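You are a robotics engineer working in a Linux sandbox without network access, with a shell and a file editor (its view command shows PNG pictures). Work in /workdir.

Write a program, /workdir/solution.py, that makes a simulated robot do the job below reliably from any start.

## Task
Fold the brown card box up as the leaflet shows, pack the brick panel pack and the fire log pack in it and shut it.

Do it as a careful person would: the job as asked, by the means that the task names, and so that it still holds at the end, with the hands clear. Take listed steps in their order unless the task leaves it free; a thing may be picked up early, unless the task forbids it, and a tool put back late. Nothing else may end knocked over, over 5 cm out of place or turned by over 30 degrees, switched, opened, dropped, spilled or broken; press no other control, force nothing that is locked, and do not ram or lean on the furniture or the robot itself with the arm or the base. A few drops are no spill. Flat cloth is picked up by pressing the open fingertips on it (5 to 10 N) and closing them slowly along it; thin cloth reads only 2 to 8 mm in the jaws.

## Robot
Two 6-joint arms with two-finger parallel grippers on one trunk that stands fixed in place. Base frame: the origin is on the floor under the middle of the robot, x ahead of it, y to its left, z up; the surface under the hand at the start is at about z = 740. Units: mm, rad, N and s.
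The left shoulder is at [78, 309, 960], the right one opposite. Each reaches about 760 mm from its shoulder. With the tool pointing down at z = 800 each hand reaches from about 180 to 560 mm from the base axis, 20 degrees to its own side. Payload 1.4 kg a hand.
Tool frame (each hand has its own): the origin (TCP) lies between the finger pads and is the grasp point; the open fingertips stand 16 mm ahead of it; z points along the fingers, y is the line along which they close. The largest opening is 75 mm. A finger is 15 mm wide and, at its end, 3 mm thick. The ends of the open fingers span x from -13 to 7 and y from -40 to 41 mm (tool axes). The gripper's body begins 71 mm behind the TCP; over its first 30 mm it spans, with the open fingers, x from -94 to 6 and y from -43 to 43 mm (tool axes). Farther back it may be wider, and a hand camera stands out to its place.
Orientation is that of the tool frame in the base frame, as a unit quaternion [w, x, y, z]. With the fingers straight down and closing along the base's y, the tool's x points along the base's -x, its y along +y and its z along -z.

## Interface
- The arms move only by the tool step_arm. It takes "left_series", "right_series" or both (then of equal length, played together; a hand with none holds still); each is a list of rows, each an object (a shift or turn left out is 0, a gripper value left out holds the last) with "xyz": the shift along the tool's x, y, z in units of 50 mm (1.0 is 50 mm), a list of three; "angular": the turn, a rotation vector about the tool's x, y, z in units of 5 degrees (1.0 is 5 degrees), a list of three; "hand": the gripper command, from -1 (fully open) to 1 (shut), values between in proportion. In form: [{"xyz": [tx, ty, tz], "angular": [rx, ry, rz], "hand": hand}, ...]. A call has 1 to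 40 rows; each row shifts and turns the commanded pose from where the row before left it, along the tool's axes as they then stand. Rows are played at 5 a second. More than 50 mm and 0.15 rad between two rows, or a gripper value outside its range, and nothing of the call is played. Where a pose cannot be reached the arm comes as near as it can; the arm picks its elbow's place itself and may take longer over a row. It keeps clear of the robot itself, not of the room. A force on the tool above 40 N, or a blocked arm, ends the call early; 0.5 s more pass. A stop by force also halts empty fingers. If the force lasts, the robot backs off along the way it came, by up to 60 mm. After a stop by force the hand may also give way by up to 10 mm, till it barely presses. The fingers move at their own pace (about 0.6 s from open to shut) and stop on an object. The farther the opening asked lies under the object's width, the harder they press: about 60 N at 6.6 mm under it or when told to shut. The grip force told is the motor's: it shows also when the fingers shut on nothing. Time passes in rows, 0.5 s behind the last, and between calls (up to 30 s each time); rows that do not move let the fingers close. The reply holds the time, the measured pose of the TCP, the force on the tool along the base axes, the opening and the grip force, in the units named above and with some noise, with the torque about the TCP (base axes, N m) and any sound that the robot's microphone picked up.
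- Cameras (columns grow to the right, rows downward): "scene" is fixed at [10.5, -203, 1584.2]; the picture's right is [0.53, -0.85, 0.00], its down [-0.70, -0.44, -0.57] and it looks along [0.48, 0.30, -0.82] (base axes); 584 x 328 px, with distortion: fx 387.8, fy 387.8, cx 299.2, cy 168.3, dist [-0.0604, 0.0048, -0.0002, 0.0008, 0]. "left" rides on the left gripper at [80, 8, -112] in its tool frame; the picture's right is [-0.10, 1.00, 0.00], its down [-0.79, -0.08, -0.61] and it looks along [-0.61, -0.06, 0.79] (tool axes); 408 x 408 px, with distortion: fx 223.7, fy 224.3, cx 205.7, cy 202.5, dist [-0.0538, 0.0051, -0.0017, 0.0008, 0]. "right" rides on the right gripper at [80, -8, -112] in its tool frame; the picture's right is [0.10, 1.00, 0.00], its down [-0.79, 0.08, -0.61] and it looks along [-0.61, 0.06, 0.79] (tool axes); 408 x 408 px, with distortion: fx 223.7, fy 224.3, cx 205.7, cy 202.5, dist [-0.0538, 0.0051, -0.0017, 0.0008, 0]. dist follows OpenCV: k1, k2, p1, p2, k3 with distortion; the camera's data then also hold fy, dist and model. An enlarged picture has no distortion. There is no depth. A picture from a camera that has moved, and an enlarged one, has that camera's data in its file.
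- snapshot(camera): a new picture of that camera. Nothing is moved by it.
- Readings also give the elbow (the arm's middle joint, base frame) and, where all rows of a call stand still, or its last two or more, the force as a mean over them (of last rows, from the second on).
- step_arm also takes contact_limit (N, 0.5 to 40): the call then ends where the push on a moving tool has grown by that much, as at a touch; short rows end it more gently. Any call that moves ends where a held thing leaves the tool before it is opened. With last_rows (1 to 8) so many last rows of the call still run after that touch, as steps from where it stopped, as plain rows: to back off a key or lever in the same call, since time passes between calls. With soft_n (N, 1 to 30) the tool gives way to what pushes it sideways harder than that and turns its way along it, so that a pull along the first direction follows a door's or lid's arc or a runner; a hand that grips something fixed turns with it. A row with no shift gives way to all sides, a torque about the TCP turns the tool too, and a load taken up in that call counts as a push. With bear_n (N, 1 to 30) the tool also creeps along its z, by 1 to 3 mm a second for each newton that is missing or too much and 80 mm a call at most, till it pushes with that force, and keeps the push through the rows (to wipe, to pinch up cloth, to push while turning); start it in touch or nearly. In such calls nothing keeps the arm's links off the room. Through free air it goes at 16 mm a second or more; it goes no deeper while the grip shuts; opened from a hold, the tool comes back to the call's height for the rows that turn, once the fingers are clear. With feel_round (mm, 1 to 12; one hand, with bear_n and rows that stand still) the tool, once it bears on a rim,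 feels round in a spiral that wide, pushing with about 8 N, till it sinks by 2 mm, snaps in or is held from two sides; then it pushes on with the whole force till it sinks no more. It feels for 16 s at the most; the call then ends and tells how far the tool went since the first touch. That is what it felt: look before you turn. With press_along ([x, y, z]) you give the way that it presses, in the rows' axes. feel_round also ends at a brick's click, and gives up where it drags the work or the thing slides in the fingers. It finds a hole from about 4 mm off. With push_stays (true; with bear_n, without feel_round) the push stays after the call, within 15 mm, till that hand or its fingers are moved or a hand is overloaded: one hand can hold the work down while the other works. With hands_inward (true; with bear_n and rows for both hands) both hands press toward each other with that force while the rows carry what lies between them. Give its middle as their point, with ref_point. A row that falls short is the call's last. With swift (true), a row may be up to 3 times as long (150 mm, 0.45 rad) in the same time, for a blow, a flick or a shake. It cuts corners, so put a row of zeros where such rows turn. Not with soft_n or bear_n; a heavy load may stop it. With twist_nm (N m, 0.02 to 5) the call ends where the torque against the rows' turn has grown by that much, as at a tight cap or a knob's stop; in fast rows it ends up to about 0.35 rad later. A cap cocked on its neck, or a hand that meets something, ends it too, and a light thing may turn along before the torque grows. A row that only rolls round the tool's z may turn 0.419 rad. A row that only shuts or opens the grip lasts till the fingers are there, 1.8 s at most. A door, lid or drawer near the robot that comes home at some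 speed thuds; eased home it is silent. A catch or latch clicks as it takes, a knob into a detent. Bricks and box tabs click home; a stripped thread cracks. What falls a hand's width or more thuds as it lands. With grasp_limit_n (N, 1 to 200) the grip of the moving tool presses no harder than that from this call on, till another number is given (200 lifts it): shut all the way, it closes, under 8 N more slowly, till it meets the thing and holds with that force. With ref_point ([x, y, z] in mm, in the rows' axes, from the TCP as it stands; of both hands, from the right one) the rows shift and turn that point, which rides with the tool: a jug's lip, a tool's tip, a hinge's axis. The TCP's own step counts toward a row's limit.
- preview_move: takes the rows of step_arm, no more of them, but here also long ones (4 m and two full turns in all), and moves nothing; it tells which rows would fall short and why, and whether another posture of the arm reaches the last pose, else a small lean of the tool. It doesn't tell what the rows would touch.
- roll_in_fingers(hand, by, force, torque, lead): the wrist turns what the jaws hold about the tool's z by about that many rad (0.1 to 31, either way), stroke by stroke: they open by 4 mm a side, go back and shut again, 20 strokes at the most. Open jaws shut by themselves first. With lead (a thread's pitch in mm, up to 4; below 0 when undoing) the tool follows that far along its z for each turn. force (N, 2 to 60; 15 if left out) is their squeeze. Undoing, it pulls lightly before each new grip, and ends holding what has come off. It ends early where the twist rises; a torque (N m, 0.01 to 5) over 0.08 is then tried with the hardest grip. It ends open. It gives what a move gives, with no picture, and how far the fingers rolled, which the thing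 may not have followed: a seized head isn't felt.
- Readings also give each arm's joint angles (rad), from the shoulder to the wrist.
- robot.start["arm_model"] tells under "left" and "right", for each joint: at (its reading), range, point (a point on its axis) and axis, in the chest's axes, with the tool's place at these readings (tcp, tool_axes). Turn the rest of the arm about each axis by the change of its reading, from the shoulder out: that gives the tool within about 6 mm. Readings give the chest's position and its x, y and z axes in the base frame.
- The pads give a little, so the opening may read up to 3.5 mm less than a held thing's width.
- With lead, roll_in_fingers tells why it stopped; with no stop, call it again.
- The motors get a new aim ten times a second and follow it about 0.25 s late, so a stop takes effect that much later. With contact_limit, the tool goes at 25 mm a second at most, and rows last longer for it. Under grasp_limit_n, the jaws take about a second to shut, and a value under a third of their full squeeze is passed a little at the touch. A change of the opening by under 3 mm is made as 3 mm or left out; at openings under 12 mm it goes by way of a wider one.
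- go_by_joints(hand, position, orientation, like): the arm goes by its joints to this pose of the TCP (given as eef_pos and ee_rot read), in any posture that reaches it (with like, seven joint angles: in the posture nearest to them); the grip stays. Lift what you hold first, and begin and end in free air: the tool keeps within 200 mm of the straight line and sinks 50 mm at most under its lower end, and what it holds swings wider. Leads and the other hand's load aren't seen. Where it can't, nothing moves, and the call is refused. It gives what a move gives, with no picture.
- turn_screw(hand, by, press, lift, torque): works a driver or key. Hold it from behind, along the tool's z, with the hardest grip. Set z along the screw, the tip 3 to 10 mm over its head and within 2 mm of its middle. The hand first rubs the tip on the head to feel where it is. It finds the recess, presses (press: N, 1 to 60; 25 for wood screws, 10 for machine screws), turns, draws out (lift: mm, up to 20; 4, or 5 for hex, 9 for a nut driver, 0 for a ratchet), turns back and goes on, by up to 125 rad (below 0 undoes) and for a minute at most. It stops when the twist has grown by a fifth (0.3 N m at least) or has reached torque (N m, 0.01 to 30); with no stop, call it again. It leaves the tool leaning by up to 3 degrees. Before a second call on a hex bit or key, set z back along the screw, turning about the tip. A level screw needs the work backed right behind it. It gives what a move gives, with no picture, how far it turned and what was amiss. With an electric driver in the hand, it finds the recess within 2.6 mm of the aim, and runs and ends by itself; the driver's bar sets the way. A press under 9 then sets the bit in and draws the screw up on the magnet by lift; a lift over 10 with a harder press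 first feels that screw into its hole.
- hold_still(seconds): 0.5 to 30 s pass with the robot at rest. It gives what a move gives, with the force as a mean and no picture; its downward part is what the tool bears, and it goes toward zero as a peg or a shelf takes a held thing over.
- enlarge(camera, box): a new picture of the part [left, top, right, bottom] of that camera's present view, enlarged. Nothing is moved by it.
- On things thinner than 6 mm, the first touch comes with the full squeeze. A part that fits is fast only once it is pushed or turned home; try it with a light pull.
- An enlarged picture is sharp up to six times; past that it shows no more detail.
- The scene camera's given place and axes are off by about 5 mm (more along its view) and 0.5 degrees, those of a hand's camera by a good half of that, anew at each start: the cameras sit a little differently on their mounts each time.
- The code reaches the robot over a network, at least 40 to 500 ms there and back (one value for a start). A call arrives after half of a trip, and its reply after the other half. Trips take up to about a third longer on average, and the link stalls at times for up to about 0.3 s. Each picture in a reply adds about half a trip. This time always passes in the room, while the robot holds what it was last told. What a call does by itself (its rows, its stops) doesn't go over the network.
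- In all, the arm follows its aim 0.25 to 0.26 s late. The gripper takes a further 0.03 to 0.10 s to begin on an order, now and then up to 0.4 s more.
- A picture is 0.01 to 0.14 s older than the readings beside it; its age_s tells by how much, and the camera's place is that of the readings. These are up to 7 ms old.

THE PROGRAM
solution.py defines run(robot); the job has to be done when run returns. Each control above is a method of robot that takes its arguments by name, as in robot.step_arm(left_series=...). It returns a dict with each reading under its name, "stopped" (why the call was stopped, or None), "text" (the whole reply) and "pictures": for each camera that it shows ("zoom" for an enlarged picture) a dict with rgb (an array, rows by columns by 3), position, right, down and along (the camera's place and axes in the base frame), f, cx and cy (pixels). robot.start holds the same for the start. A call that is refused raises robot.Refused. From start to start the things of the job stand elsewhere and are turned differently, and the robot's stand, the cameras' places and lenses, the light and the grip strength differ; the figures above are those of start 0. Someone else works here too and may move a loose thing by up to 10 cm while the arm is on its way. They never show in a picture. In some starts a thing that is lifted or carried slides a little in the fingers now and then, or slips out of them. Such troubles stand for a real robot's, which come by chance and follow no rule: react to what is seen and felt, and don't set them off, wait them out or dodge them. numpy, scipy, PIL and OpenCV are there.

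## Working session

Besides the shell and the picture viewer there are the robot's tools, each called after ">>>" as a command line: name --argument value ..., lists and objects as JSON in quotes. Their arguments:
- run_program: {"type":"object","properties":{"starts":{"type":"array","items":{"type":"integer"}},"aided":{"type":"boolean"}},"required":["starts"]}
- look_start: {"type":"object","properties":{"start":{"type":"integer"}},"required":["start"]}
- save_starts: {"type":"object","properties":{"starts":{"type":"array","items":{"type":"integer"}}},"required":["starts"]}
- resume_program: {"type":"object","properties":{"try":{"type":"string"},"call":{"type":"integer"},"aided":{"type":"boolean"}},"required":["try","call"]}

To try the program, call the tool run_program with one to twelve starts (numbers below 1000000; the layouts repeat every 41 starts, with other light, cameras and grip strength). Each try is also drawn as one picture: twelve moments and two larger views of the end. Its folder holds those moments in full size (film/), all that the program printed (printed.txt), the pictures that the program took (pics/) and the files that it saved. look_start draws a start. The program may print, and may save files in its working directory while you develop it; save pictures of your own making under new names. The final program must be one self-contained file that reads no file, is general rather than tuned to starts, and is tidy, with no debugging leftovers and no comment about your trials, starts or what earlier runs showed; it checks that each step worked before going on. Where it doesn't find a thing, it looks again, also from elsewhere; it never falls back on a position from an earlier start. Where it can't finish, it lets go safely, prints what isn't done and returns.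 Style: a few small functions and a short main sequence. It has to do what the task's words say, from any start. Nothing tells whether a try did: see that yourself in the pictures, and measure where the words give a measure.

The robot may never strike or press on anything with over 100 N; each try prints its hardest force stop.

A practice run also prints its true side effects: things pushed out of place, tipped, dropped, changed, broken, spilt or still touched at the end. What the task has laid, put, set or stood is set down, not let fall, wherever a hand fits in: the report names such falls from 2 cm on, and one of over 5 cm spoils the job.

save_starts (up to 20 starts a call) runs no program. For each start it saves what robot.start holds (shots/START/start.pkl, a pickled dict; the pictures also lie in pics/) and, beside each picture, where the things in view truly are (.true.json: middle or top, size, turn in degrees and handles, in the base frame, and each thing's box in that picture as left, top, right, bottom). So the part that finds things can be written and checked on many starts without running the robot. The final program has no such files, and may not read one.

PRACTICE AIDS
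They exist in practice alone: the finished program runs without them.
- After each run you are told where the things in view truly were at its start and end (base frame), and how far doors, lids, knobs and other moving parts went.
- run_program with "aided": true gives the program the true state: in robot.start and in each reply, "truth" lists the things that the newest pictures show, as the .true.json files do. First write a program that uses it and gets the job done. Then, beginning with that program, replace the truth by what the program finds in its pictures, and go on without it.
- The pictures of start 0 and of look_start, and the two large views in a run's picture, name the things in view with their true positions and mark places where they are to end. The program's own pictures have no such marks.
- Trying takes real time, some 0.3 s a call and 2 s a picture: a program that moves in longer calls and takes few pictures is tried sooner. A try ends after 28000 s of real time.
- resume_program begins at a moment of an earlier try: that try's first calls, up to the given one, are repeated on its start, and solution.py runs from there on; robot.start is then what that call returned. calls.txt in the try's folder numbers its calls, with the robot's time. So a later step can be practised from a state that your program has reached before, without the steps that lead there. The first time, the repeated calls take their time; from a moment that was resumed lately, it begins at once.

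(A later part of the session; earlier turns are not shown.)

```bash
cd /workdir; cat src/50_fold.py src/90_main.py
```

```text
# ---------------------------------------------------------------- moving the box

def drag(cell, place, force=9):
    """Slide the flat blank to that place with both hands' fingers pressed on it."""
    start, grips = cell.place, {}
    count = int(max(np.linalg.norm((place - start)[:2]) / 10, abs(place[2] - start[2]) / 4)) + 2
    for arm in cell.arms:
        v = min(100, max(30, (cell.edge - 20 - start[1]) / cosd(start[2]))) if arm is cell.left else -110
        ends = []
        for cell.place in (place, start):
            ends.append(cell.turn @ within_reach(arm, cell.turn.T @ tool(0, 12 * arm.sign), vec(0, v, 0), vec(0, v, 85)))
        hold(arm, 0, v, cell.turn.T @ ends[1], 85, force)
        grips[arm] = (v, arm.meant()[1], ends[0])
    series = {arm: [] for arm in grips}
    for share in np.arange(1, count + 1) / count:
        cell.place = start + (place - start) * share
        for arm, (v, first, last) in grips.items():
            R = first @ rmat(rvec(first.T @ last) * share)
            p = cell.at(0, v, THICK - foremost(R, -UP)[2])
            series[arm] += arm.rows(arm.line([(p, R)], 50), force * (0.55 * unit(p - arm.meant()[0]) - UP))
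    cell.play(series, rest=2)
    cell.play({arm: arm.rows(arm.line([(arm.pose()[0] + UP * z, None) for z in (4, 12, 85)], 20)) for arm in grips})


def shift(cell, place):
    """Take the box by its right side wall and slide it to that place."""
    arm, p, places = cell.right, vec(0, -76.5, 30), np.linspace(cell.place, place, 13)

    def poses(R, offset=0):
        return [(placed([p + offset], at)[0], rz(at[2]) @ R) for at in places]

    leaning = [tool(-lean, -lean / 4) for lean in range(0, 40, 4)]
    R = next((R for R in leaning if arm.reaches(poses(R)) and arm.reaches(poses(R, vec(0, -12, 60))[::12])), leaning[-1])
    away(cell.left)
    go(arm, p - [0, 7, 0], R, 90, grip=60)
    arm.follow([(p, None, 0 * UP, 14)])
    if arm.clasp(25) > 0.8:
        arm.move(*poses(R), settle=True)
        cell.place = place
    arm.run([arm.goal], grip=36, rest=3)
    rise(arm, 90)


def bring(cell, place):
    """See to it that the box lies at that place [x, y, heading]."""
    for _ in range(4):
        if np.linalg.norm((cell.place - place)[:2]) < 15 and abs(cell.heading - place[2]) < 6:
            return
        (shift if cell.angles['right side'] > 60 else drag)(cell, place)
        look(cell)
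    raise Failed('the box could not be moved to its place')


# ---------------------------------------------------------------- folding

def sprung_back(angle):
    """Where a crease comes to rest after it was bent so far."""
    return max(0, 0.645 * (angle - 11))


def lift(arm, name, along, length, squeeze=11, force=3.8, tilt=0):
    """Raise a flap that lies flat: the lowest corner of one open finger presses on its edge and swings it up."""
    cell = arm.cell
    hinge, out, _ = crease(name, cell.angles, along)
    ahead = np.cross(out, UP) * np.sign(np.cross(out, UP) @ cell.turn[0])       # along the crease, away from the robot

    def radial(angle):
        return out * cosd(angle) + UP * sind(angle)

    for tilt in range(tilt, 30, 2):
        R = rmat(np.cross(UP, 7 * out - tilt * ahead) * np.pi / 180) @ cell.turn.T @ DOWN
        R = rmat(np.cross(ahead, out) * np.radians(min(tilt, 8))) @ R
        if arm.reaches([(cell.at(*hinge + length * radial(a) - 20 * out + 16 * ahead), cell.turn @ R) for a in (0, 60)]):
            break
    edge = vec(*hinge[:2], 0.4) + out * length - foremost(R, -UP, (20 * np.sign(R[:, 1] @ out),))
    go(arm, edge + 7 * out + 5 * UP, R, 85, grip=40)
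    arm.follow([(edge + 7 * out, None, -UP * down) for down in (1, 5)], pace=3, rest=2)
    edge[2] = cell.local(arm.pose()[0])[2]
    for inward, down in ((4, 3), (2, 6), (squeeze, 6)):
        arm.follow([(edge, None, -out * inward - UP * down)], pace=2, rest=2)
    centre, angle = cell.local(arm.pose()[0]) - length * out, 0
    for _ in range(9):
        arm.follow([(edge + length * (radial(angle + 12) - out), None, force * radial(angle + 90) - squeeze * radial(angle))], pace=50)
        p = cell.local(arm.pose()[0]) - centre
        if np.hypot(p[2], p @ out) < length - 10:
            break
        before, angle = angle, max(angle, np.degrees(np.arctan2(p[2], p @ out)))
        force *= 1.15 if angle < before + 7 else 1
        if angle > 42:
            break
    cell.angles[name] = max(cell.angles[name], sprung_back(angle))
    p = cell.local(arm.pose()[0])
    arm.follow([(p, None, 0 * UP), (p + 18 * out + 12 * UP, None, 0 * UP)])


def swing(arm, name, along, radius, first, last, force=0):
    """Push a flap round its crease with the shut fingers, from the first angle to the last; tells the way of the push."""
    (hinge, flat, square), R, steps = crease(name, arm.cell.angles, along), arm.cell.turn.T @ arm.meant()[1], []
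    for a in np.linspace(first, last, int(abs(last - first) / 8) + 2):
        across = square * cosd(a) - flat * sind(a)
        p = hinge + radius * (flat * cosd(a) + square * sind(a)) - across * (THICK / 2 + foremost(R, across) @ across)
        steps.append((p, R, across * force * min(1, abs(a - first) / 50)))
    arm.follow(steps)
    return across


def fold_flap(arm, name, along, length, leaning, lean, radius, last, seconds):
    """Lift a flap, get behind it and bend it so far beyond its place that it springs back to it.
    leaning(degrees) gives the tool's axes with the wrist leaning away from the crease."""
    cell = arm.cell
    hinge, flat, _ = crease(name, cell.angles, along)
    for _ in range(3):
        if cell.angles[name] < 14:
            lift(arm, name, along, length)
    behind = hinge + flat * (length + 11) + UP * 8
    go(arm, behind, within_reach(arm, leaning(lean), behind + UP * 65, hinge - flat * 35 + UP * 80), 75)
    arm.insist(swing(arm, name, along, radius, 12, last, 3), 3, 7)
    cell.wait(seconds)
    swing(arm, name, along, radius, last, last / 2)
    cell.angles[name] = sprung_back(last)
    rise(arm, 85)


def fold_side(cell, arm):
    s = arm.sign
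    hold(arm.other, 0, -32 * s, tool(-12, -17 * s))
    fold_flap(arm, arm.side + ' side', 0, 50.8, lambda lean: tool(0, lean * s), 20, 42, 139, 8)


def fold_wing(cell, arm):
    s = arm.sign
    hold(arm.other, 185, -40 * s, tool(-12, -17 * s), 85)
    fold_flap(arm, arm.side + ' wing', 182, 42.3, lambda lean: tool(0, lean * s), 14, 34, 154, 8)


def fold_tuck(cell):
    """The tuck is bent only part of the way, so that it later presses on the front wall and keeps the lid shut."""
    hold(cell.right, 150, 0, crosswise(0, -22), 85)
    fold_flap(cell.left, 'tuck', 0, 42.5, lambda lean: crosswise(0, lean), 20, 34, 100, 3)


def fold_ear(cell, arm, end):
    """Pinch an ear of a raised side and bend it in, while the other hand holds the box at its far end."""
    s, e, side, name = arm.sign, 1 if end == 'back' else -1, arm.side + ' side', f'{arm.side} {end} ear'

    def pose(lean, angle, tilt=84):
        R, t = panel_frames({side: tilt, name: angle})[name]
        x, z = vec(-e, 0, 0), vec(0, -s, 0)
        return R @ vec(90 * e, 106 * s, 1.4) + t, R @ np.c_[x, np.cross(z, x), z] @ ry(-lean)

    def reached(lean):
        return [a for a in range(0 if e > 0 else 30, 151, 5) if arm.reaches([(cell.at(*pose(lean, a)[0]), cell.turn @ pose(lean, a)[1])])]

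    lean = max((8, 12, 16) if e > 0 else (0,), key=lambda lean: len(reached(lean)))
    first, last = max(min(reached(lean), default=0), cell.angles[name]), max(reached(lean), default=0)
    if e > 0:
        hold(arm.other, -103, -45 * s, tool(-17, -25 * s, 90 * s), 90, 12)
    else:
        hold(arm.other, 135, -25 * s, tool(-10, -20 * s, 30 * s), 90, 12)
    go(arm, pose(lean, cell.angles[name], cell.angles[side])[0] + vec(0, 5 * s, 0), pose(lean, first)[1], 75, grip=60)
    arm.follow([(*pose(lean, first), 0 * UP, 10)], pace=8)
    if arm.clasp(20) > 0.8:
        arm.follow([(*pose(lean, a), 0 * UP) for a in np.linspace(first, last, 15)[1:]], pace=20)
        cell.wait(8)
        arm.follow([(*pose(lean, a, 86), 0 * UP) for a in np.linspace(last, last * 0.6, 5)[1:]], pace=20)
        cell.angles[name] = sprung_back(last)
    arm.run([arm.goal], grip=30, rest=2)
    rise(arm, 85)


def hold_floor(cell):
    hold(cell.left, 6, 32, crosswise(0, 24), 85)


def lift_front(cell):
    hold_floor(cell)
    lift(cell.right, 'front', 0, 106, squeeze=6, force=1.5, tilt=8)
    rise(cell.right, 110)


def far_finger(u, z, lean, opening=0, force=0, way=0):
    """The step that puts the right hand's finger that is nearer to the lid at (u, z)."""
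    return (vec(u - opening / 2 * cosd(lean), 0, z - opening / 2 * sind(lean)), crosswise(-8 * ramp(u, -40, -120), -lean),
            force * vec(cosd(way), 0, sind(way)), opening)


def raise_front(arm):
    """Push the lifted front wall up and tip its top and inner wall over."""
    go(arm, *far_finger(-185, 35, 20)[:2], 110)
    arc = [far_finger(-67 - 106 * cosd(a), 106 * sind(a) - 16, 20, 62 * (a > 55), 1.5, 90 - a) for a in (15, 25, 35, 45, 55, 60, 70, 80, 90)]
    for steps in ([far_finger(-185, 11, 20)] + arc[:5], arc[5:],
                  [far_finger(-48, 88, 20, 62, 3, -20), far_finger(-33, 78, 20, 62, 3.5, -45), far_finger(-24, 68, 24, 62, 4, -70)]):
        arm.follow(steps)


def raise_curled_front(arm):
    """The same for a wall that was rolled over before and has sprung back: the near finger pushes it up."""
    def near_finger(angle, gap, lean, opening, force=0):
        u, z = -64 - 40 * cosd(angle) - gap, 40 * sind(angle)
        return far_finger(u + opening * cosd(lean), z + opening * sind(lean), lean, opening, force, 90 - angle)

    front = arm.cell.angles['front']
    go(arm, *near_finger(front, 24, 40, 75)[:2], 110, grip=75)
    for angle, lean, opening in zip(np.linspace(front, 90, 4), (40, 40, 40, 36), (75, 75, 66, 54)):
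        arm.follow([near_finger(angle, 2, lean, opening, 2.5)])
    arm.follow([far_finger(-24, 57, 24, 46, 6, -65)], rest=2)


def roll_front(cell):
    """Raise the front wall and curl its top and inner wall over the ears, till the open jaws straddle them."""
    arm = cell.right
    hold_floor(cell)
    (raise_curled_front if cell.angles['top'] + cell.angles['inner'] > 45 else raise_front)(arm)
    cell.angles.update(front=90, top=90, inner=90)
    for angle, lean, force in ((-8, 24, 4), (8, 22, 6), (24, 19, 7), (40, 16, 7), (52, 13, 7), (60, 11, 5)):
        u, z = -57 + 31 * cosd(angle), 53 - 31 * sind(angle)
        for more in (0, 2, 4, 6)[:1 if angle < 30 else 4]:
            arm.follow([far_finger(u, z, lean, (u + 80) / cosd(lean), force + more, -80 if angle < 30 else -108)], rest=2)
            if (arm.pose()[0] - arm.meant()[0])[2] < 9:
                break
    arm.follow([far_finger(u, z, lean, 32, 1, -90)], rest=2)


def astride(lean, depth, gap, force):
    """The step that takes the front wall so deep between the right hand's jaws, with a gap before the far finger."""
    opening = (9.5 + depth * sind(lean) + gap) / cosd(lean)
    p = vec(-65.4, 0, 53.6) + opening / 2 * vec(cosd(lean), 0, -sind(lean)) - depth * vec(sind(lean), 0, cosd(lean))
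    return p, crosswise(0, lean), -force * UP, opening


def lock_front(cell):
    """Rock the hand so that it lifts the inner wall's tabs over the floor to just short of their slots;
    then squeeze the double wall and stroke it down till the tabs click home."""
    arm, clicks = cell.right, cell.clicks
    away(cell.left)
    for lean in (17, 20, 23):
        depth = 53.6 - cell.local(arm.pose()[0])[2]
        arm.follow([astride(turn, depth, 16, 1) for turn in (0, lean / 2, lean)], rest=2)
        depth = (53.6 - cell.local(arm.pose()[0])[2] - arm.grip / 2 * sind(lean)) / cosd(lean)
        for turn, force in ((lean, 4), (lean / 2, 4), (0, 4), (0, 7)):
            cell.play({arm: arm.rows_through([astride(turn, depth, 4, force)], 4)}, rest=3, grasp_limit_n=16)
        for grip, force in ((20, 13), (20, 20), (12, 27), (9, 28)):
            if cell.clicks == clicks and cell.local(arm.pose()[0])[2] > 8 and cell.last['right_gripper_width'] > 5:
                cell.play({arm: arm.rows_through([(*astride(0, depth, 0, force)[:3], 0)], 20)}, rest=3, grasp_limit_n=grip)
        for force in (12, 3):
            arm.follow([astride(0, depth, 0, force)[:3]], rest=2)
        if cell.clicks > clicks or cell.last['right_gripper_width'] < 5:
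            break
    arm.run([arm.goal], push=-UP, grip=19, rest=2)
    arm.run([arm.goal], grip=40, rest=3)
    rise(arm, 80)


def fold_front(cell):
    roll_front(cell)
    lock_front(cell)


def level_front(cell):
    arm, p = cell.right, vec(-57.5, 0, 55)
    away(cell.left)
    go(arm, p + 6 * UP, crosswise(0, 0, 90), 75)
    for force in (2, 12, 20, 26):
        arm.follow([(p - 2 * UP, None, -UP * force)], pace=3, rest=2)
    arm.follow([(p, None, -10 * UP), (p, None, 0 * UP), (p + 12 * UP, None, 0 * UP)])


# ---------------------------------------------------------------- shutting

def steady(cell):
    """The right hand presses on the front wall, leaning out of the lid's way."""
    R = crosswise(-14, -44)
    p = vec(-60.5, 0, 53.6) - foremost(R, -UP) * [1, 0, 1]
    go(cell.right, p + 6 * UP, R, 80)
    cell.right.follow([(p, None, -UP * force) for force in (1, 5, 10)], pace=4)


def raise_lid(cell):
    """Pinch the tuck and lift the lid by it, so that the back wall's crease gives and a finger fits under the lid."""
    arm, bend = cell.left, cell.angles['tuck']

    def tuck(angle, along=16):
        back, turn = 0.92 * angle, min(angle + bend, 114)
        p = vec(64, 0, 1.4) + sum(r * vec(cosd(a), 0, sind(a)) for r, a in ((51, back), (118, angle), (along, turn)))
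        return p, ry(90 - turn) @ crosswise(-26), vec(cosd(angle), 0, sind(angle)) * min(1.5, angle / 10)

    steady(cell)
    go(arm, *tuck(0, 55)[:2], 90, grip=28)
    arm.follow([tuck(0, 18)], pace=8)
    arm.clasp(20)
    arm.follow([tuck(angle) for angle in (5, 12, 22, 32, 42, 52, 62, 70)])
    cell.wait(5)
    arm.follow([(*tuck(angle)[:2], 0 * UP) for angle in (60, 50, 40, 32)])
    arm.run([arm.goal], grip=30, rest=2)
    arm.follow([(*tuck(32, 65)[:2], 0 * UP)])
    cell.angles['back'] = 26


def on_lid(back, lid, along, force, lean=33, opening=68):
    """The step that puts the leading finger of the open left hand on the outside of the lid."""
    inward, ahead = vec(-sind(back + lid), 0, cosd(back + lid)), vec(-cosd(lean), 0, sind(lean))
    p = vec(64 + 51 * cosd(back) + along * cosd(back + lid), 0, 1.4 + 51 * sind(back) + along * sind(back + lid)) - inward * 1.4
    return p - ahead * (opening / 2 + (3 if ahead @ inward > 0 else 0)), crosswise(0, lean), inward * force, opening


def on_tuck(slope, bend, force, gap=0):
    """The step that puts the right hand's fingers on the outside of the tuck, with the back wall upright."""
    R, inward = crosswise(-14, -38), vec(-sind(slope + bend), 0, cosd(slope + bend))
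    p = vec(66 + 118 * cosd(slope) + 27 * cosd(slope + bend), 0, 52.2 + 118 * sind(slope) + 27 * sind(slope + bend))
    return p - inward * (1.4 + gap + foremost(R, inward) @ inward), R, inward * force


def shut_lid(cell):
    """The left hand swings the lid over and down; the right one bends the tuck in behind the front wall."""
    left, right = cell.arms
    steady(cell)
    go(left, vec(290, 0, 32), crosswise(0, 33), 135, grip=68)
    for steps in ([(18, 2, 112, 0), (28, 4, 100, 0.5)], [(42, 7, 88, 1), (56, 11, 76, 1)], [(70, 17, 65, 1.5), (82, 25, 62, 2)],
                  [(89, 35, 61, 2)], [(90, 46, 60, 2)], [(90, 56, 60, 2)]):
        left.follow([on_lid(*step) for step in steps], pace=8, rest=2)
    cell.angles.update(back=90, lid=60)
    right.follow([(vec(-66, 0, 58), None, 0 * UP), (vec(-100, 0, 66), None, 0 * UP), (vec(-100, 0, 105), on_tuck(0, 0, 0)[1], 0 * UP)])
    left.follow([on_lid(90, 64, 60, 2)], pace=8, rest=2)
    right.follow([on_tuck(154, 58, 0, gap=12)])
    right.settle()
    for slope, bend, force, counter in ((154, 62, 0.5, 0), (154, 78, 1.5, 0.5), (154, 92, 2.5, 1.5), (155, 105, 3.5, 2.5), (161, 104, 3.5, 2.5)):
        p, R, push, _ = on_lid(90, slope - 90, 60, 1.5, 33 - (slope - 154) * 0.8)
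        cell.play({left: left.rows_through([(p, R, push - [counter, 0, 0])], 4),
                   right: right.rows_through([on_tuck(slope, bend, force)], 4)}, rest=2)
    left.follow([on_lid(90, 77, 60, 3, 23)], pace=4, rest=2)
    right.follow([(vec(-70, 0, 64), None, 0 * UP), (vec(-100, 0, 70), None, 0 * UP)], pace=6)
    away(right)
    left.follow([on_lid(90, 90, 62, 3, 15)], pace=4, rest=2)
    left.follow([on_lid(90, 90, 62, 4.5, 15)], rest=25)
    cell.angles.update(lid=90, tuck=88)
    left.follow([on_lid(90, 90, 62, 0, 15), (vec(45, 0, 80), None, 0 * UP), (vec(80, 0, 160), None, 0 * UP)], pace=5)


# ---------------------------------------------------------------- the job

def fold(cell, place, least, action, *arguments):
    """Do the action with the box at that place, till a look shows the panels folded at least so far (name: angle)."""
    for _ in range(5):
        try:
            bring(cell, place)
            action(cell, *arguments)
        except Failed as trouble:
            print(trouble)
            let_go(cell)
        look(cell, least)
        if all(cell.angles[name] >= angle for name, angle in least.items()):
            return
    raise Failed(f'the {" and ".join(least)} would not stay folded')


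def set_out(cell):
    """Find everything, slide the packs aside and the blank to where both hands can work on it."""
    calibrate(cell)
    post(cell.left, 320, 260, 0, 20)
    cell.edge = left_edge(peer(cell.left))
    views = survey(cell)
    cell.middle = float(np.clip(cell.edge - 260, 0, 75))
    for name in PACKS:
        find_pack(cell, name, views)
    away(cell.left)
    cell.obstacles = map_obstacles(cell, views + overview(cell))
    y = min(30, cell.edge - 292)
    tall = cell.obstacles[(cell.obstacles[:, 2] > TABLE + 110) & (cell.obstacles[:, 1] > y - 300)]
    cell.lengthwise, cell.crosswise = vec(385, cell.middle, 0), vec(372, y, 90)
    cell.drawn_back = vec(np.clip(tall[:, 0].min(initial=999) - 135, 330, 372), y, 90)
    away(cell.left)
    for name, aside in zip(sorted(PACKS, key=lambda name: cell.packs[name][0] + cell.packs[name][1]), (410, 310)):
        park(cell, name, y - aside)
    look(cell)
    bring(cell, cell.lengthwise)
    calibrate(cell)


def fold_up(cell):
    """The leaflet's steps 2 to 6."""
    left, right = cell.arms
    for arm in (right, left):
        fold(cell, cell.lengthwise, {arm.side + ' side': 68}, fold_side, arm)
    for arm, end in ((left, 'back'), (right, 'back'), (right, 'front'), (left, 'front')):
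        fold(cell, cell.lengthwise, {f'{arm.side} {end} ear': 60}, fold_ear, arm, end)
    fold(cell, cell.drawn_back, {'front': 14}, lift_front)
    fold(cell, cell.drawn_back, {'front': 80, 'top': 60, 'inner': 70}, fold_front)
    fold(cell, cell.drawn_back, {'front': 80}, level_front)
    cell.angles.update({'left side': 89, 'right side': 89, 'front': 90, 'top': 90, 'inner': 90})
    for arm in (right, left):
        fold(cell, vec(310, np.clip(cell.edge - 242, 0, 100), 0), {arm.side + ' wing': 84}, fold_wing, arm)
    fold(cell, cell.crosswise, {'tuck': 40}, fold_tuck)


def fill(cell):
    for name in sorted(PACKS, key=lambda name: -cell.packs[name][1]):
        pack(cell, name, 27 if name == 'brick panel pack' else -29)


def shut(cell):
    fold(cell, cell.crosswise, {'back': 14}, raise_lid)
    fold(cell, cell.crosswise, {'back': 80, 'lid': 80}, shut_lid)


def run(robot):
    cell = Cell(robot)
    steps = {'setting out': set_out, 'folding the box': fold_up, 'packing': fill, 'shutting the lid': shut}
    try:
        for name, step in list(steps.items()):
            step(cell)
            del steps[name]
        print('The box is folded, packed and shut.')
    except Failed as trouble:
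        let_go(cell)
        print(f'Not done: {", ".join(steps)} ({trouble}).')
```

```bash
cd /workdir; cat mk.sh; echo ----; cat dev/harness.py; echo ----; cat lg.sh mv.sh off.sh dry.sh drys.sh; echo ---; cat dev/sub.py; ls dev; ls runs | tail -20
```

```text
#!/bin/bash
# mk.sh "box pack map" STOP [run-prefix checkpoint] ; EXTRA=file adds dev code
cd /workdir
CK=None
if [ -n "$3" ]; then D=$(ls -d /workdir/runs/$3* | tail -1); CK="'$D/ck_$4.pkl'"; echo "$(basename $D) $(grep "checkpoint $4 " $D/log.txt)"; fi
{ cat src/*.py; echo; echo "CK=$CK; AID='$1'; STOP=${2:-99}; RETRY=${RETRY:-0}"; cat dev/harness.py $EXTRA; } > solution.py
python3 -m py_compile solution.py
----
import pickle, os, sys, time, copy
np.set_printoptions(suppress=True, precision=1, linewidth=220)
LOG=open('log.txt','w') if '/runs/' in os.getcwd() else sys.stdout
def log(*a): print(*a,file=LOG,flush=True)
_print=print
def print(*a,**k):
    if 'file' in k: return _print(*a,**k)
    log('!!',*a)
    if LOG is not sys.stdout: _print(*[str(x)[:150] for x in a])
LONG={'front wall':'front','wall top':'top','inner wall':'inner','back wall':'back','lid flap':'tuck','left lid wing':'left wing','right lid wing':'right wing'}
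def short(n): return ''.join(w[0] for w in n.split()).upper() if ' ' in n else n
def true_state(T):
    b=T.get('brown card box'); ang={LONG.get(n[15:],n[15:]):t['now'] for n,t in T.items() if n.startswith('brown card box ') and 'now' in t}
    return b and vec(*b['centre'][:2],(b['yaw']+90+180)%360-180),ang,{n:vec(*T[n]['centre'][:2],T[n]['yaw']) for n in PACKS if n in T}
def tru(T):
    p,ang,_=true_state(T)
    if p is None: return ''
    t=T['brown card box']['tilt']
    return f"box({p[0]:.0f},{p[1]:.0f};{p[2]:.0f}{' tilt%s'%t if t else ''}) "+' '.join(f'{short(n)}={a:.0f}' for n,a in sorted(ang.items()) if abs(a)>0.6)
class Spy:
    def __init__(s,robot): s._r=robot; s.start=robot.start; s.Refused=robot.Refused; s.n=0; s.cell=None; s.T={}; s.take(robot.start); s.calls=open('moves.txt','w') if LOG is not sys.stdout else None
    def take(s,r): s.T.update({t['name']:t for t in r.get('truth') or []})
    def __getattr__(s,name):
        def f(**kw):
            r=getattr(s._r,name)(**kw); s.n+=1; c=s.cell; s.take(r)
            ex=' | '.join(l for l in r['text'].split('\n') if not l.startswith(('left_','right_','chest','time','left joints','right joints','taken')))
            if name not in('snapshot','enlarge') and c is not None and s.calls:
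                c.last=r; fr=sys._getframe(1); names=[]
                while fr: names.append(fr.f_code.co_name); fr=fr.f_back
                names=[n for n in names[:-4] if n not in('experiment','play','run','g','follow','move','fold','fold_up')]
                o=f"#{s.n} {r['time']:.0f}s {'<'.join(names[:3])}"
                for a in c.arms:
                    if a.side+'_series' in kw:
                        p,R=a.pose(); o+=f" {a.side[0].upper()}{c.local(p)} e{(p-a.meant()[0])@c.turn} w{r[a.side+'_gripper_width']}"
                o=re.sub(r' +',' ',o).replace('[ ','[').replace(' ]',']')
                _print(o,tru(s.T),*[f"{n[0]}{s.T[n]['centre']}{s.T[n]['yaw']:.0f}/{s.T[n]['tilt']}" for n in PACKS if n in s.T and set(names)&{'park','pack'}],ex,file=s.calls,flush=True)
                if (ex or r['stopped']) and 'left the tool' not in ex: log(' ',o,ex[:200])
            return r
        return f
def freeze(c):
    d={k:v for k,v in c.__dict__.items() if k not in('robot','left','right','arms','last','sessions')}
    return d,[{k:v for k,v in a.__dict__.items() if k!='cell'} for a in c.arms]
def checkpoint(c,name):
    if FAKE(c): return
    pickle.dump((c.robot.n,freeze(c),{k:v for k,v in c.last.items() if k!='pictures'},c.robot.T),open(f'ck_{name}.pkl','wb')); log(f'== checkpoint {name} call {c.robot.n}',f"{c.last['time']:.0f}s")
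def melt(state):
    d,arms=state; c=Cell.__new__(Cell); c.__dict__.update(copy.deepcopy(d)); c.sessions=[]; c.arms=[]
    for a in arms: A=Arm.__new__(Arm); A.__dict__.update(a); A.cell=c; c.arms.append(A)
    c.left,c.right=c.arms=tuple(c.arms)
    return c
def thaw(robot,path):
    n,state,last,T=pickle.load(open(path,'rb')); c=melt(state); c.robot=robot; c.last=last
    if robot is not None: robot.n=n; robot.T={**T,**robot.T}
    return c
FAKE=lambda c:'Fake' in type(c.robot._r).__name__
def note(c,s): log(' >',s,f"#{c.robot.n}",tru(c.robot.T))
def run(robot):
    spy=Spy(robot); c=thaw(spy,CK) if CK else Cell(spy); spy.cell=c
    try: experiment(c)
    except Exception:
        import traceback; log(traceback.format_exc()[-(120 if 'Failed: ' in traceback.format_exc()[-120:] else 700):])
        if not FAKE(c): note(c,'end'); let_go(c)
# ---- vision records
NREC=[0]
def record(c,func,views,args):
    NREC[0]+=1; vs=[dict(side=v.arm and v.arm.side,joints=v.joints,pose=v.pose,hidden=np.packbits(v.hidden),pic=v.pic) for v in views]
    pickle.dump((func,vs,args,freeze(c),c.robot.T),open(f'v{NREC[0]:03d}_{func}.pkl','wb')); return f'v{NREC[0]}'
def load(path):
    func,vs,args,state,T=pickle.load(open(path,'rb')); c=melt(state); views=[]
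    for d in vs:
        v=View.__new__(View); v.pic,v.pose,v.joints=d['pic'],d['pose'],d['joints']; v.arm=d['side'] and getattr(c,d['side'])
        h,w=v.pic['rgb'].shape[:2]; v.hidden=np.unpackbits(d['hidden'])[:h*w].reshape(h,w); v.measure(c.white,d['side'] or 'scene'); views.append(v)
    return c,views,args,T
REAL={n:globals()[n] for n in('locate_box','locate_pack','left_edge','map_obstacles','solve_calibration','fit_flat')}
def box_error(c,T,names):
    p,ang,_=true_state(T)
    if p is None: return f'{c.place} '+' '.join(f'{short(n)}={c.angles[n]:.0f}' for n in names)
    return f"d{np.r_[-c.local(vec(*p[:2],TABLE))[:2],c.heading-p[2]]} "+' '.join(f'{short(n)}={c.angles[n]:.0f}/{ang.get(n,-99):.0f}' for n in names)
def rod(c): return vec(*c.robot.T['brass tie rod']['centre'][:2])
def locate_box(c,views,names=(),**kw):
    if FAKE(c):
        if not getattr(c,'found',0): c.place=true_state(c.robot.T)[0]; c.found=1
        return 1
    tag=record(c,'box',views,(list(names),kw)); r=REAL['locate_box'](c,views,names,**kw); log('   box',tag,f'{r:.2f}',box_error(c,c.robot.T,names))
    if 'box' in AID: c.place,ang,_=true_state(c.robot.T); c.angles.update(ang); return 1
    return r
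def locate_pack(c,views,name,centre,reach):
    t=true_state(c.robot.T)[2].get(name)
    if FAKE(c): c.packs.setdefault(name,t); return True
    tag=record(c,'pack',views,(name,centre,reach)); r=REAL['locate_pack'](c,views,name,centre,reach); p=c.packs.get(name)
    log('   pack',tag,name[:4],r,f'{c.seen:.2f}',p if t is None or not r else f'{t} d{np.r_[p[:2]-t[:2],(p[2]-t[2]+90)%180-90]}')
    if 'pack' in AID and t is not None: c.packs[name]=t; return np.abs(t[:2]-centre[:2]).max()<=reach
    return r
def left_edge(view):
    c=view.arm.cell
    if FAKE(c): return rod(c)[1]+531
    tag=record(c,'edge',[view],()); r=REAL['left_edge'](view); log('   edge',tag,r); return r
def fake_obstacles(r):
    P=[block(np.arange(-25,26,5),np.arange(-25,26,5),range(5,45,10)),block((-8,0,8),(-8,0,8),range(5,190,10))]
    for x,y in ((-23,-111),(41,-109),(105,-112),(98,2),(70,-271),(-22,-433)): P.append(block(np.arange(-16,17,8)+x,np.arange(-36,37,8)+y,range(5,70,10)))
    P.append(block(np.arange(-35,130,10),np.arange(-370,-170,10),(5,15)))
    return np.vstack(P)+vec(*r,TABLE)
def map_obstacles(c,views):
    if FAKE(c): return fake_obstacles(rod(c))
    tag=record(c,'map',views,()); r=REAL['map_obstacles'](c,views); log('   map',tag,len(r),'brass tie rod' in c.robot.T and rod(c))
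    if 'map' in AID: c.edge=rod(c)[1]+531; c.middle=float(np.clip(c.edge-260,0,75)); return fake_obstacles(rod(c))
    return r
def fit_flat(c,view): return 1 if FAKE(c) else REAL['fit_flat'](c,view)
def solve_calibration(c,sessions):
    if FAKE(c): return 0
    global PLACE_SPREAD
    if 'box' in AID: PLACE_SPREAD=(0.3,0.3,0.3)
    tag=record(c,'calib',[v for v,_ in sessions[-1][1]],[(p,[(v.arm.side,v.joints,f) for v,f in l]) for p,l in sessions])
    r=REAL['solve_calibration'](c,sessions); log('   calib',tag,len(sessions[-1][1]),f'{r:.2f}',box_error(c,c.robot.T,())); return r
COUNT=[0]
def staged(f):
    def g(c,*a):
        COUNT[0]+=1
        if COUNT[0]<=getattr(c,'done',0): return
        if COUNT[0]>STOP: raise SystemError('stop')
        f(c,*a); c.done=COUNT[0]; checkpoint(c,COUNT[0])
    return g
def noted(f):
    def g(c,*a,**k):
        try: return f(c,*a,**k)
        finally: note(getattr(c,'cell',c),f.__name__+' '+' '.join(getattr(x,'side',x) for x in a if isinstance(x,(str,Arm))))
    return g
for n in('set_out','fold','pack'): globals()[n]=staged(globals()[n])
for n in('lift','fold_side','fold_wing','fold_tuck','fold_ear','lift_front','roll_front','lock_front','level_front','raise_lid','shut_lid','drag','shift','slide_pack','put_in','calibrate','survey'): globals()[n]=noted(globals()[n])
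TRIES=[0]
_look=look
def look(c,names=()):
    _look(c,names)
    if isinstance(names,dict) and not all(c.angles[n]>=a for n,a in names.items()):
        TRIES[0]+=1
        if TRIES[0]>int(os.environ.get('RETRY',RETRY)): raise SystemError('retry')
def experiment(c):
    try:
        set_out(c); fold_up(c); fill(c); shut(c); note(c,'DONE')
    except SystemError: log('stopped')
----
#!/bin/bash
cat $(ls -d /workdir/runs/$1* | tail -1)/log.txt | sed -E 's/\[ +/[/g; s/ +/ /g; s/ \]/]/g'
#!/bin/bash
# mv.sh run pattern [keep-regex]: calls, with only the angles that match
d=$(ls -d /workdir/runs/$1* | tail -1)
grep -E "$2" $d/moves.txt | python3 -c "
import sys,re
keep=sys.argv[1]
for l in sys.stdin:
    l=re.sub(r' (\w+)=-?\d+',lambda m:m.group(0) if re.fullmatch(keep,m.group(1)) else '',l.rstrip()); l=re.sub(r' \d+s ([a-z_]+)\S*',r' \1',l,count=1); print(l[:200])" "${3:-.*}"
#!/bin/bash
# run a script offline with the library
cd /workdir; export OMP_NUM_THREADS=1 OPENBLAS_NUM_THREADS=1; { cat src/*.py; echo; echo "CK=None; AID=str(); STOP=99; RETRY=9"; cat dev/harness.py dev/plot.py; cat "$@"; } > /tmp/off_$$.py; python3 /tmp/off_$$.py; rm /tmp/off_$$.py
#!/bin/bash
cd /workdir; export OMP_NUM_THREADS=1 OPENBLAS_NUM_THREADS=1; cat solution.py dev/fake.py > /tmp/dry_$$.py; python3 /tmp/dry_$$.py | sed -E 's/\[ +/[/g; s/ +/ /g; s/ \]/]/g'; rm /tmp/dry_$$.py
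#!/bin/bash
cd /workdir; printf '%s\n' "$@" | xargs -P2 -I{} sh -c 'S={} ./dry.sh > /tmp/dry_{}.txt'
for s in "$@"; do echo "-- $s"; grep '^ >\|^!!\|^Failed\|Error' /tmp/dry_$s.txt | sed -E "s/'left-[a-z]* back ear': [6-9],? ?//; s/'[a-z]*-J6': [89],? ?//g; s/'left-tuck': 0, 'left-right wing': 7//" | grep -v '[^E] {}$' | awk '!s[$0]++' | cut -c1-200 | head -12; done
---
def sub(f,a,b,n=1):
    p='/workdir/'+(f if '/' in f else 'src/'+f); s=open(p).read(); assert s.count(a)>=1,(f,a); assert n!=1 or s.count(a)==1,(f,a,s.count(a)); open(p,'w').write(s.replace(a,b))
base0.py
base1.py
e1.py
e10.py
e2.py
e3.py
e4.py
e5.py
e6.py
e7.py
e8.py
e9.py
fake.py
fake_old.py
flatfit.py
g1.py
g2.py
h1.py
h2.py
harness.py
harness_old.py
kin.py
model.py
plot.py
s1.py
s2.py
s3.py
s4.py
s5.py
s6.py
s7.py
sheet.py
sub.py
v1.py
x1.py
047_start0
048_start0
049_start0
050_start0
051_start0
052_start0
053_start0
054_start0
055_start0
056_start0
057_start0
058_start0
058_start13
058_start9
059_start9
060_start9
061_start13
062_start13
063_start13
064_start13
```

```bash
cd /workdir; ./lg.sh 064_start13 | tail -30; ./mv.sh 064_start13 '^#9[2-9][0-9] ' 'back|lid|tuck|front' | tail -32; ls runs/064_start13 runs/064_start13/film | head -100 | tr '\n' ' '
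```

```text
== checkpoint 10 call 692 1331s
 > shift #708 box(308,99;0) front=89 inner=89 LBE=72 LFE=90 LS=89 RBE=88 RFE=90 RS=89 top=90
 box v4 0.88 d[3. 3. 0.] 
 > lift right wing #736 box(309,99;2) front=89 inner=89 LBE=72 LFE=90 LS=89 RBE=88 RFE=90 RS=89 RW=25 top=90
 > fold_wing right #745 box(309,99;2) front=89 inner=89 LBE=72 LFE=90 LS=89 RBE=88 RFE=90 RS=89 RW=89 top=90
 box v5 0.88 d[2.1 5. -1.] RW=86/88
== checkpoint 11 call 752 1442s
 > lift left wing #774 box(311,97;1) front=89 inner=89 LBE=72 LFE=90 LS=89 LW=28 RBE=88 RFE=90 RS=89 RW=88 top=90
 > fold_wing left #784 box(311,97;1) front=89 inner=89 LBE=72 LFE=90 LS=89 LW=88 RBE=88 RFE=90 RS=89 RW=88 top=90
 box v6 0.87 d[0.5 4. -1.5] LW=78/88
== checkpoint 12 call 791 1517s
 > shift #803 box(369,32;90) front=89 inner=89 LBE=72 LFE=90 LS=89 LW=88 RBE=88 RFE=90 RS=89 RW=88 top=90
 box v7 0.89 d[-1. -2. 0.] 
 > lift tuck #830 box(369,31;90) front=89 inner=89 LBE=72 LFE=90 LS=89 LW=88 RBE=88 RFE=90 RS=89 RW=88 top=90 tuck=23
 > fold_tuck #841 box(369,31;90) front=89 inner=89 LBE=72 LFE=90 LS=89 LW=88 RBE=88 RFE=90 RS=89 RW=88 top=90 tuck=56
 box v8 0.88 d[0. -2. 0.] tuck=57/56
== checkpoint 13 call 848 1619s
 pack v9 fire True 0.27 [336. -282. -27.] d[3.5 -3. -0.8]
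 > put_in fire log pack #872 box(368,30;90) front=89 inner=89 LBE=72 LFE=90 LS=89 LW=88 RBE=88 RFE=90 RS=89 RW=88 top=90 tuck=56
 box v10 0.80 d[1. -2. 0.] 
 pack v11 fire False 0.15 [397. 33. 90.]
== checkpoint 14 call 886 1685s
 pack v12 bric True 0.46 [335. -376. 93.] d[2. -8.5 -0.8]
 > put_in brick panel pack #909 box(368,30;90) front=89 inner=89 LBE=72 LFE=90 LS=89 LW=88 RBE=88 RFE=90 RS=89 RW=88 top=90 tuck=56
 box v13 0.71 d[1. -2.5 0.2] 
 pack v14 bric True 0.50 [339. 36. -90.] d[1. 0.5 0.]
== checkpoint 15 call 923 1753s
 > raise_lid #941 box(368,33;90) back=2 front=89 inner=89 LBE=73 LFE=90 LS=89 LW=88 lid=26 RBE=88 RFE=90 RS=89 RW=88 top=90 tuck=50
 box v15 0.70 d[0.5 -2. 1.] back=18/-0
stopped
#920 settle R[40.3 -1.5 134.8] e[0.3 -1.5 4.8] w75.0 box(368,30;90) front=89 tuck=56 b[339.0, 36.0, 751.0]-90/0 f[396.0, 35.0, 751.0]90/0
#921 settle R[40.8 0.3 129.3] e[0.8 0.3 -0.7] w75.0 box(368,30;90) front=89 tuck=56 b[339.0, 36.0, 751.0]-90/0 f[396.0, 35.0, 751.0]90/0
#922 wait box(368,30;90) front=89 tuck=56 b[339.0, 36.0, 751.0]-90/0 f[396.0, 35.0, 751.0]90/0
#924 travel R[-58.3 0.1 83.1] e[0.7 0.1 3.1] w0.6 box(368,30;90) front=89 tuck=56
#925 go R[-59.8 4. 60.5] e[-0.9 4. -2.6] w0.6 box(368,30;90) front=89 tuck=56
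#926 settle R[-60.9 2.4 60.8] e[-2. 2.4 -2.3] w0.6 box(368,30;90) front=89 tuck=56
#927 settle R[-59.5 0. 62.4] e[-0.6 0. -0.7] w0.6 box(368,30;90) front=89 tuck=56
#928 steady R[-62.1 0.6 55.5] e[-3.2 0.6 -1.6] w0.0 box(368,30;90) front=89 tuck=56
#929 travel L[261.1 2.4 85.7] e[-2.6 2.4 -4.3] w30.0 box(368,30;90) front=89 tuck=56
#930 go L[260.8 3.3 43.1] e[-3. 3.3 -3.9] w26.9 box(368,30;90) front=89 tuck=56
#931 settle L[261.3 -1.8 46.3] e[-2.4 -1.8 -0.7] w26.9 box(368,30;90) front=89 tuck=56
#932 settle L[261.5 -3.5 49.4] e[-2.2 -3.5 2.4] w26.9 box(368,30;90) front=89 tuck=56
#933 settle L[261.9 -2.6 48.1] e[-1.8 -2.6 1.1] w26.9 box(368,30;90) front=89 tuck=56
#934 settle L[261.8 -2.3 47.6] e[-1.9 -2.3 0.6] w26.9 box(368,30;90) front=89 tuck=56
#935 raise_lid L[240. -1.5 15.2] e[-3.1 -1.5 -1.1] w26.9 box(368,30;90) front=89 tuck=56
#936 clasp L[240.1 -0.6 12.7] e[-2.9 -0.6 -3.6] w2.5 box(368,30;90) front=89 tuck=56
#937 raise_lid L[127.5 -5.2 179.7] e[7.6 -5.2 6.8] w2.5 box(369,30;90 tilt13) front=90 lid=54 tuck=39
#938 wait box(369,30;90 tilt13) front=90 lid=54 tuck=39
#939 raise_lid L[209.8 -1.2 107.6] e[0.7 -1.2 2.6] w2.5 box(368,33;90 tilt5) front=89 lid=31 tuck=49
#940 raise_lid L[207.7 -2.7 108.1] e[-1.3 -2.7 3.2] w30.5 box(368,33;90) back=2 front=89 lid=32 tuck=50
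#941 raise_lid L[208.8 -1.9 154.1] e[-2. -1.9 0.1] w30.5 box(368,33;90) back=2 front=89 lid=26 tuck=50
#942 travel L[213.3 59.5 286.7] e[-1.7 1.5 1.7] w75.0 box(368,33;90) front=89 lid=26 tuck=50
#943 rise R[-62. -4.4 98.2] e[-3.1 -4.4 3.2] w0.0 box(368,33;90) front=89 lid=26 tuck=50
#944 travel R[-122.1 57. 286.2] e[2.9 -1. 1.2] w75.0 box(368,33;90) front=89 lid=26 tuck=50
#945 wait box(368,33;90) front=89 lid=26 tuck=50
runs/064_start13: calls.txt ck_10.pkl ck_11.pkl ck_12.pkl ck_13.pkl ck_14.pkl ck_15.pkl ck_9.pkl film film.png log.txt moves.txt pics printed.txt solution.py v001_box.pkl v002_box.pkl v003_box.pkl v004_box.pkl v005_box.pkl v006_box.pkl v007_box.pkl v008_box.pkl v009_pack.pkl v010_box.pkl v011_pack.pkl v012_pack.pkl v013_box.pkl v014_pack.pkl v015_box.pkl  runs/064_start13/film: 00_1144s.png 01_1205s.png 02_1269s.png 03_1269s.png 04_1337s.png 05_1409s.png 06_1483s.png 07_1563s.png 08_1646s.png 09_1646s.png 10_1733s.png 11_1806s.png 
```

```bash
cd /workdir; ./lg.sh 053_start0 | cut -c1-220 | tail -60
```

```text
 > held [392.0, -46.0, 742.0] 0 [-0.0, 0.0, 56.4, 85.0, 95.2] [302.6 28.9 152.3] [-61.2 2.2 51.5]
 > pinch 2.4 [392.0, -46.0, 742.0] 0 [-0.0, -0.0, 56.4, 85.0, 95.2] [243. 0. 17.7] [-60.5 1.8 51.7]
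 > (32, array([4. , -2. , -0.5])) [392.0, -46.0, 742.0] 1 [20.2, 11.4, 56.2, 85.0, 95.2] [212.9 -2. 104.5] [-60.6 2.3 51.3]
 > (70, array([6.1, -2.5, 5.2])) [391.0, -46.0, 743.0] 1 [56.8, 11.1, 44.9, 85.0, 95.2] [126. -2.5 178.1] [-60.3 2.6 51.6]
 > released [391.0, -45.0, 741.0] 0 [26.4, 0.4, 56.7, 85.0, 95.2] [210.2 0.4 154.6] [-59.5 2.3 51.6]
== checkpoint preset call 407
 > (28, 4, 100, 0.5) [391.0, -45.0, 741.0] 0 [34.0, 2.2, 56.6, 85.0, 95.2] [225. 0.5 58.] [-59.2 2.7 51.5]
 > (56, 11, 76, 1) [391.0, -45.0, 742.0] 0 [60.2, 8.3, 56.6, 85.0, 95.2] [152.2 1.7 95.5] [-59.2 2.7 51.5]
 > (82, 25, 62, 2) [391.0, -45.0, 742.0] 0 [90.5, 11.7, 56.6, 85.0, 95.2] [82.5 2. 97.1] [-59.2 2.7 51.5]
 > (89, 35, 61, 2) [391.0, -45.0, 742.0] 0 [90.5, 30.5, 56.6, 85.0, 95.2] [64.9 2.9 86.1] [-59.2 2.7 51.5]
 > (90, 46, 60, 2) [391.0, -45.0, 742.0] 0 [90.5, 43.1, 56.6, 85.1, 95.2] [54.2 2.8 78.1] [-59.2 2.7 51.5]
 > (90, 56, 60, 2) [391.0, -45.0, 741.0] 0 [90.5, 53.2, 56.6, 87.1, 95.2] [46.8 2.9 70.4] [-59.2 2.7 51.5]
 > left [391.0, -49.0, 741.0] 0 [90.5, 52.1, 56.6, 87.1, 95.2] [45. 2.9 69.8] [-100.2 -1.3 105.9]
 > (90, 64, 60, 2) [392.0, -52.0, 741.0] 0 [90.5, 56.7, 56.6, 87.2, 95.2] [39.1 2.3 65.7] [-100.5 -0.5 105.8]
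== checkpoint over call 416
 > (154, 62, array([-0.3, 1.2, 4.1]), array([-1.4, -1.5, 2.7])) [392.0, -49.0, 741.0] 0 [90.3, 59.8, 72.7, 87.2, 95.2] [38.9 1.2 65.5] [-64.2 -1.4 92.]
 > (154, 78, array([-2.7, -0.6, 6.3]), array([-0.5, -0.9, 2.2])) [391.0, -46.0, 742.0] 0 [90.2, 61.0, 82.0, 87.2, 95.2] [36.5 -0.6 67.8] [-58.8 -0.9 86.1]
 > (154, 92, array([-2.8, -0.6, 6.4]), array([0.5, -0.9, 3.5])) [392.0, -46.0, 741.0] 0 [90.1, 60.7, 94.5, 87.2, 95.2] [36.4 -0.6 67.8] [-53.1 -0.9 83.9]
 > (155, 105, array([-3.8, -0.3, 6.6]), array([2.2, -1.2, 4.1])) [392.0, -46.0, 741.0] 0 [90.0, 61.4, 108.9, 87.2, 95.2] [35.1 -0.3 67.5] [-46.8 -1.2 80.1]
 > (161, 104, array([-3.8, -0. , 7.]), array([4.6, -1. , 6.])) [392.0, -46.0, 741.0] 0 [90.5, 65.6, 111.7, 87.4, 95.2] [34.1 -0. 64.6] [-46.9 -1. 70.]
 > 77 [391.0, -45.0, 741.0] 0 [85.9, 77.1, 102.8, 87.5, 95.1] [37.3 -0.7 59.4] [-47.2 0.1 66.2]
 > off [391.0, -45.0, 741.0] 0 [86.0, 77.7, 94.1, 87.5, 95.0] [37.4 0.2 58.3] [-98.9 1.9 71.1]
 > 3 [391.0, -45.0, 741.0] 0 [87.5, 91.7, 87.9, 87.8, 94.6] [35.3 -0.7 46.7] [-196.7 81.1 152.8]
 > 6 [391.0, -45.0, 741.0] 0 [87.5, 92.8, 86.9, 87.9, 94.5] [35.5 -0.1 44.1] [-196.7 81.1 152.8]
 > 10 [391.0, -45.0, 741.0] 0 [87.7, 95.5, 84.2, 88.0, 94.5] [36.3 0.5 40.3] [-196.7 81.1 152.8]
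 > pressed [391.0, -45.0, 741.0] 0 [87.7, 95.5, 84.2, 88.0, 94.5] [35.9 0.1 40.3] [-196.9 81.6 152.9]
== checkpoint down call 433
 > off [391.0, -45.0, 742.0] 0 [87.7, 95.5, 84.2, 88.0, 94.5] [79.9 1.8 155.6] [-197.2 82.2 152.5]
 > end [391.0, -45.0, 742.0] 0 [87.7, 95.5, 84.2, 88.0, 94.5] [79.8 0.3 158.4] [-197.1 82.8 152.3]
```

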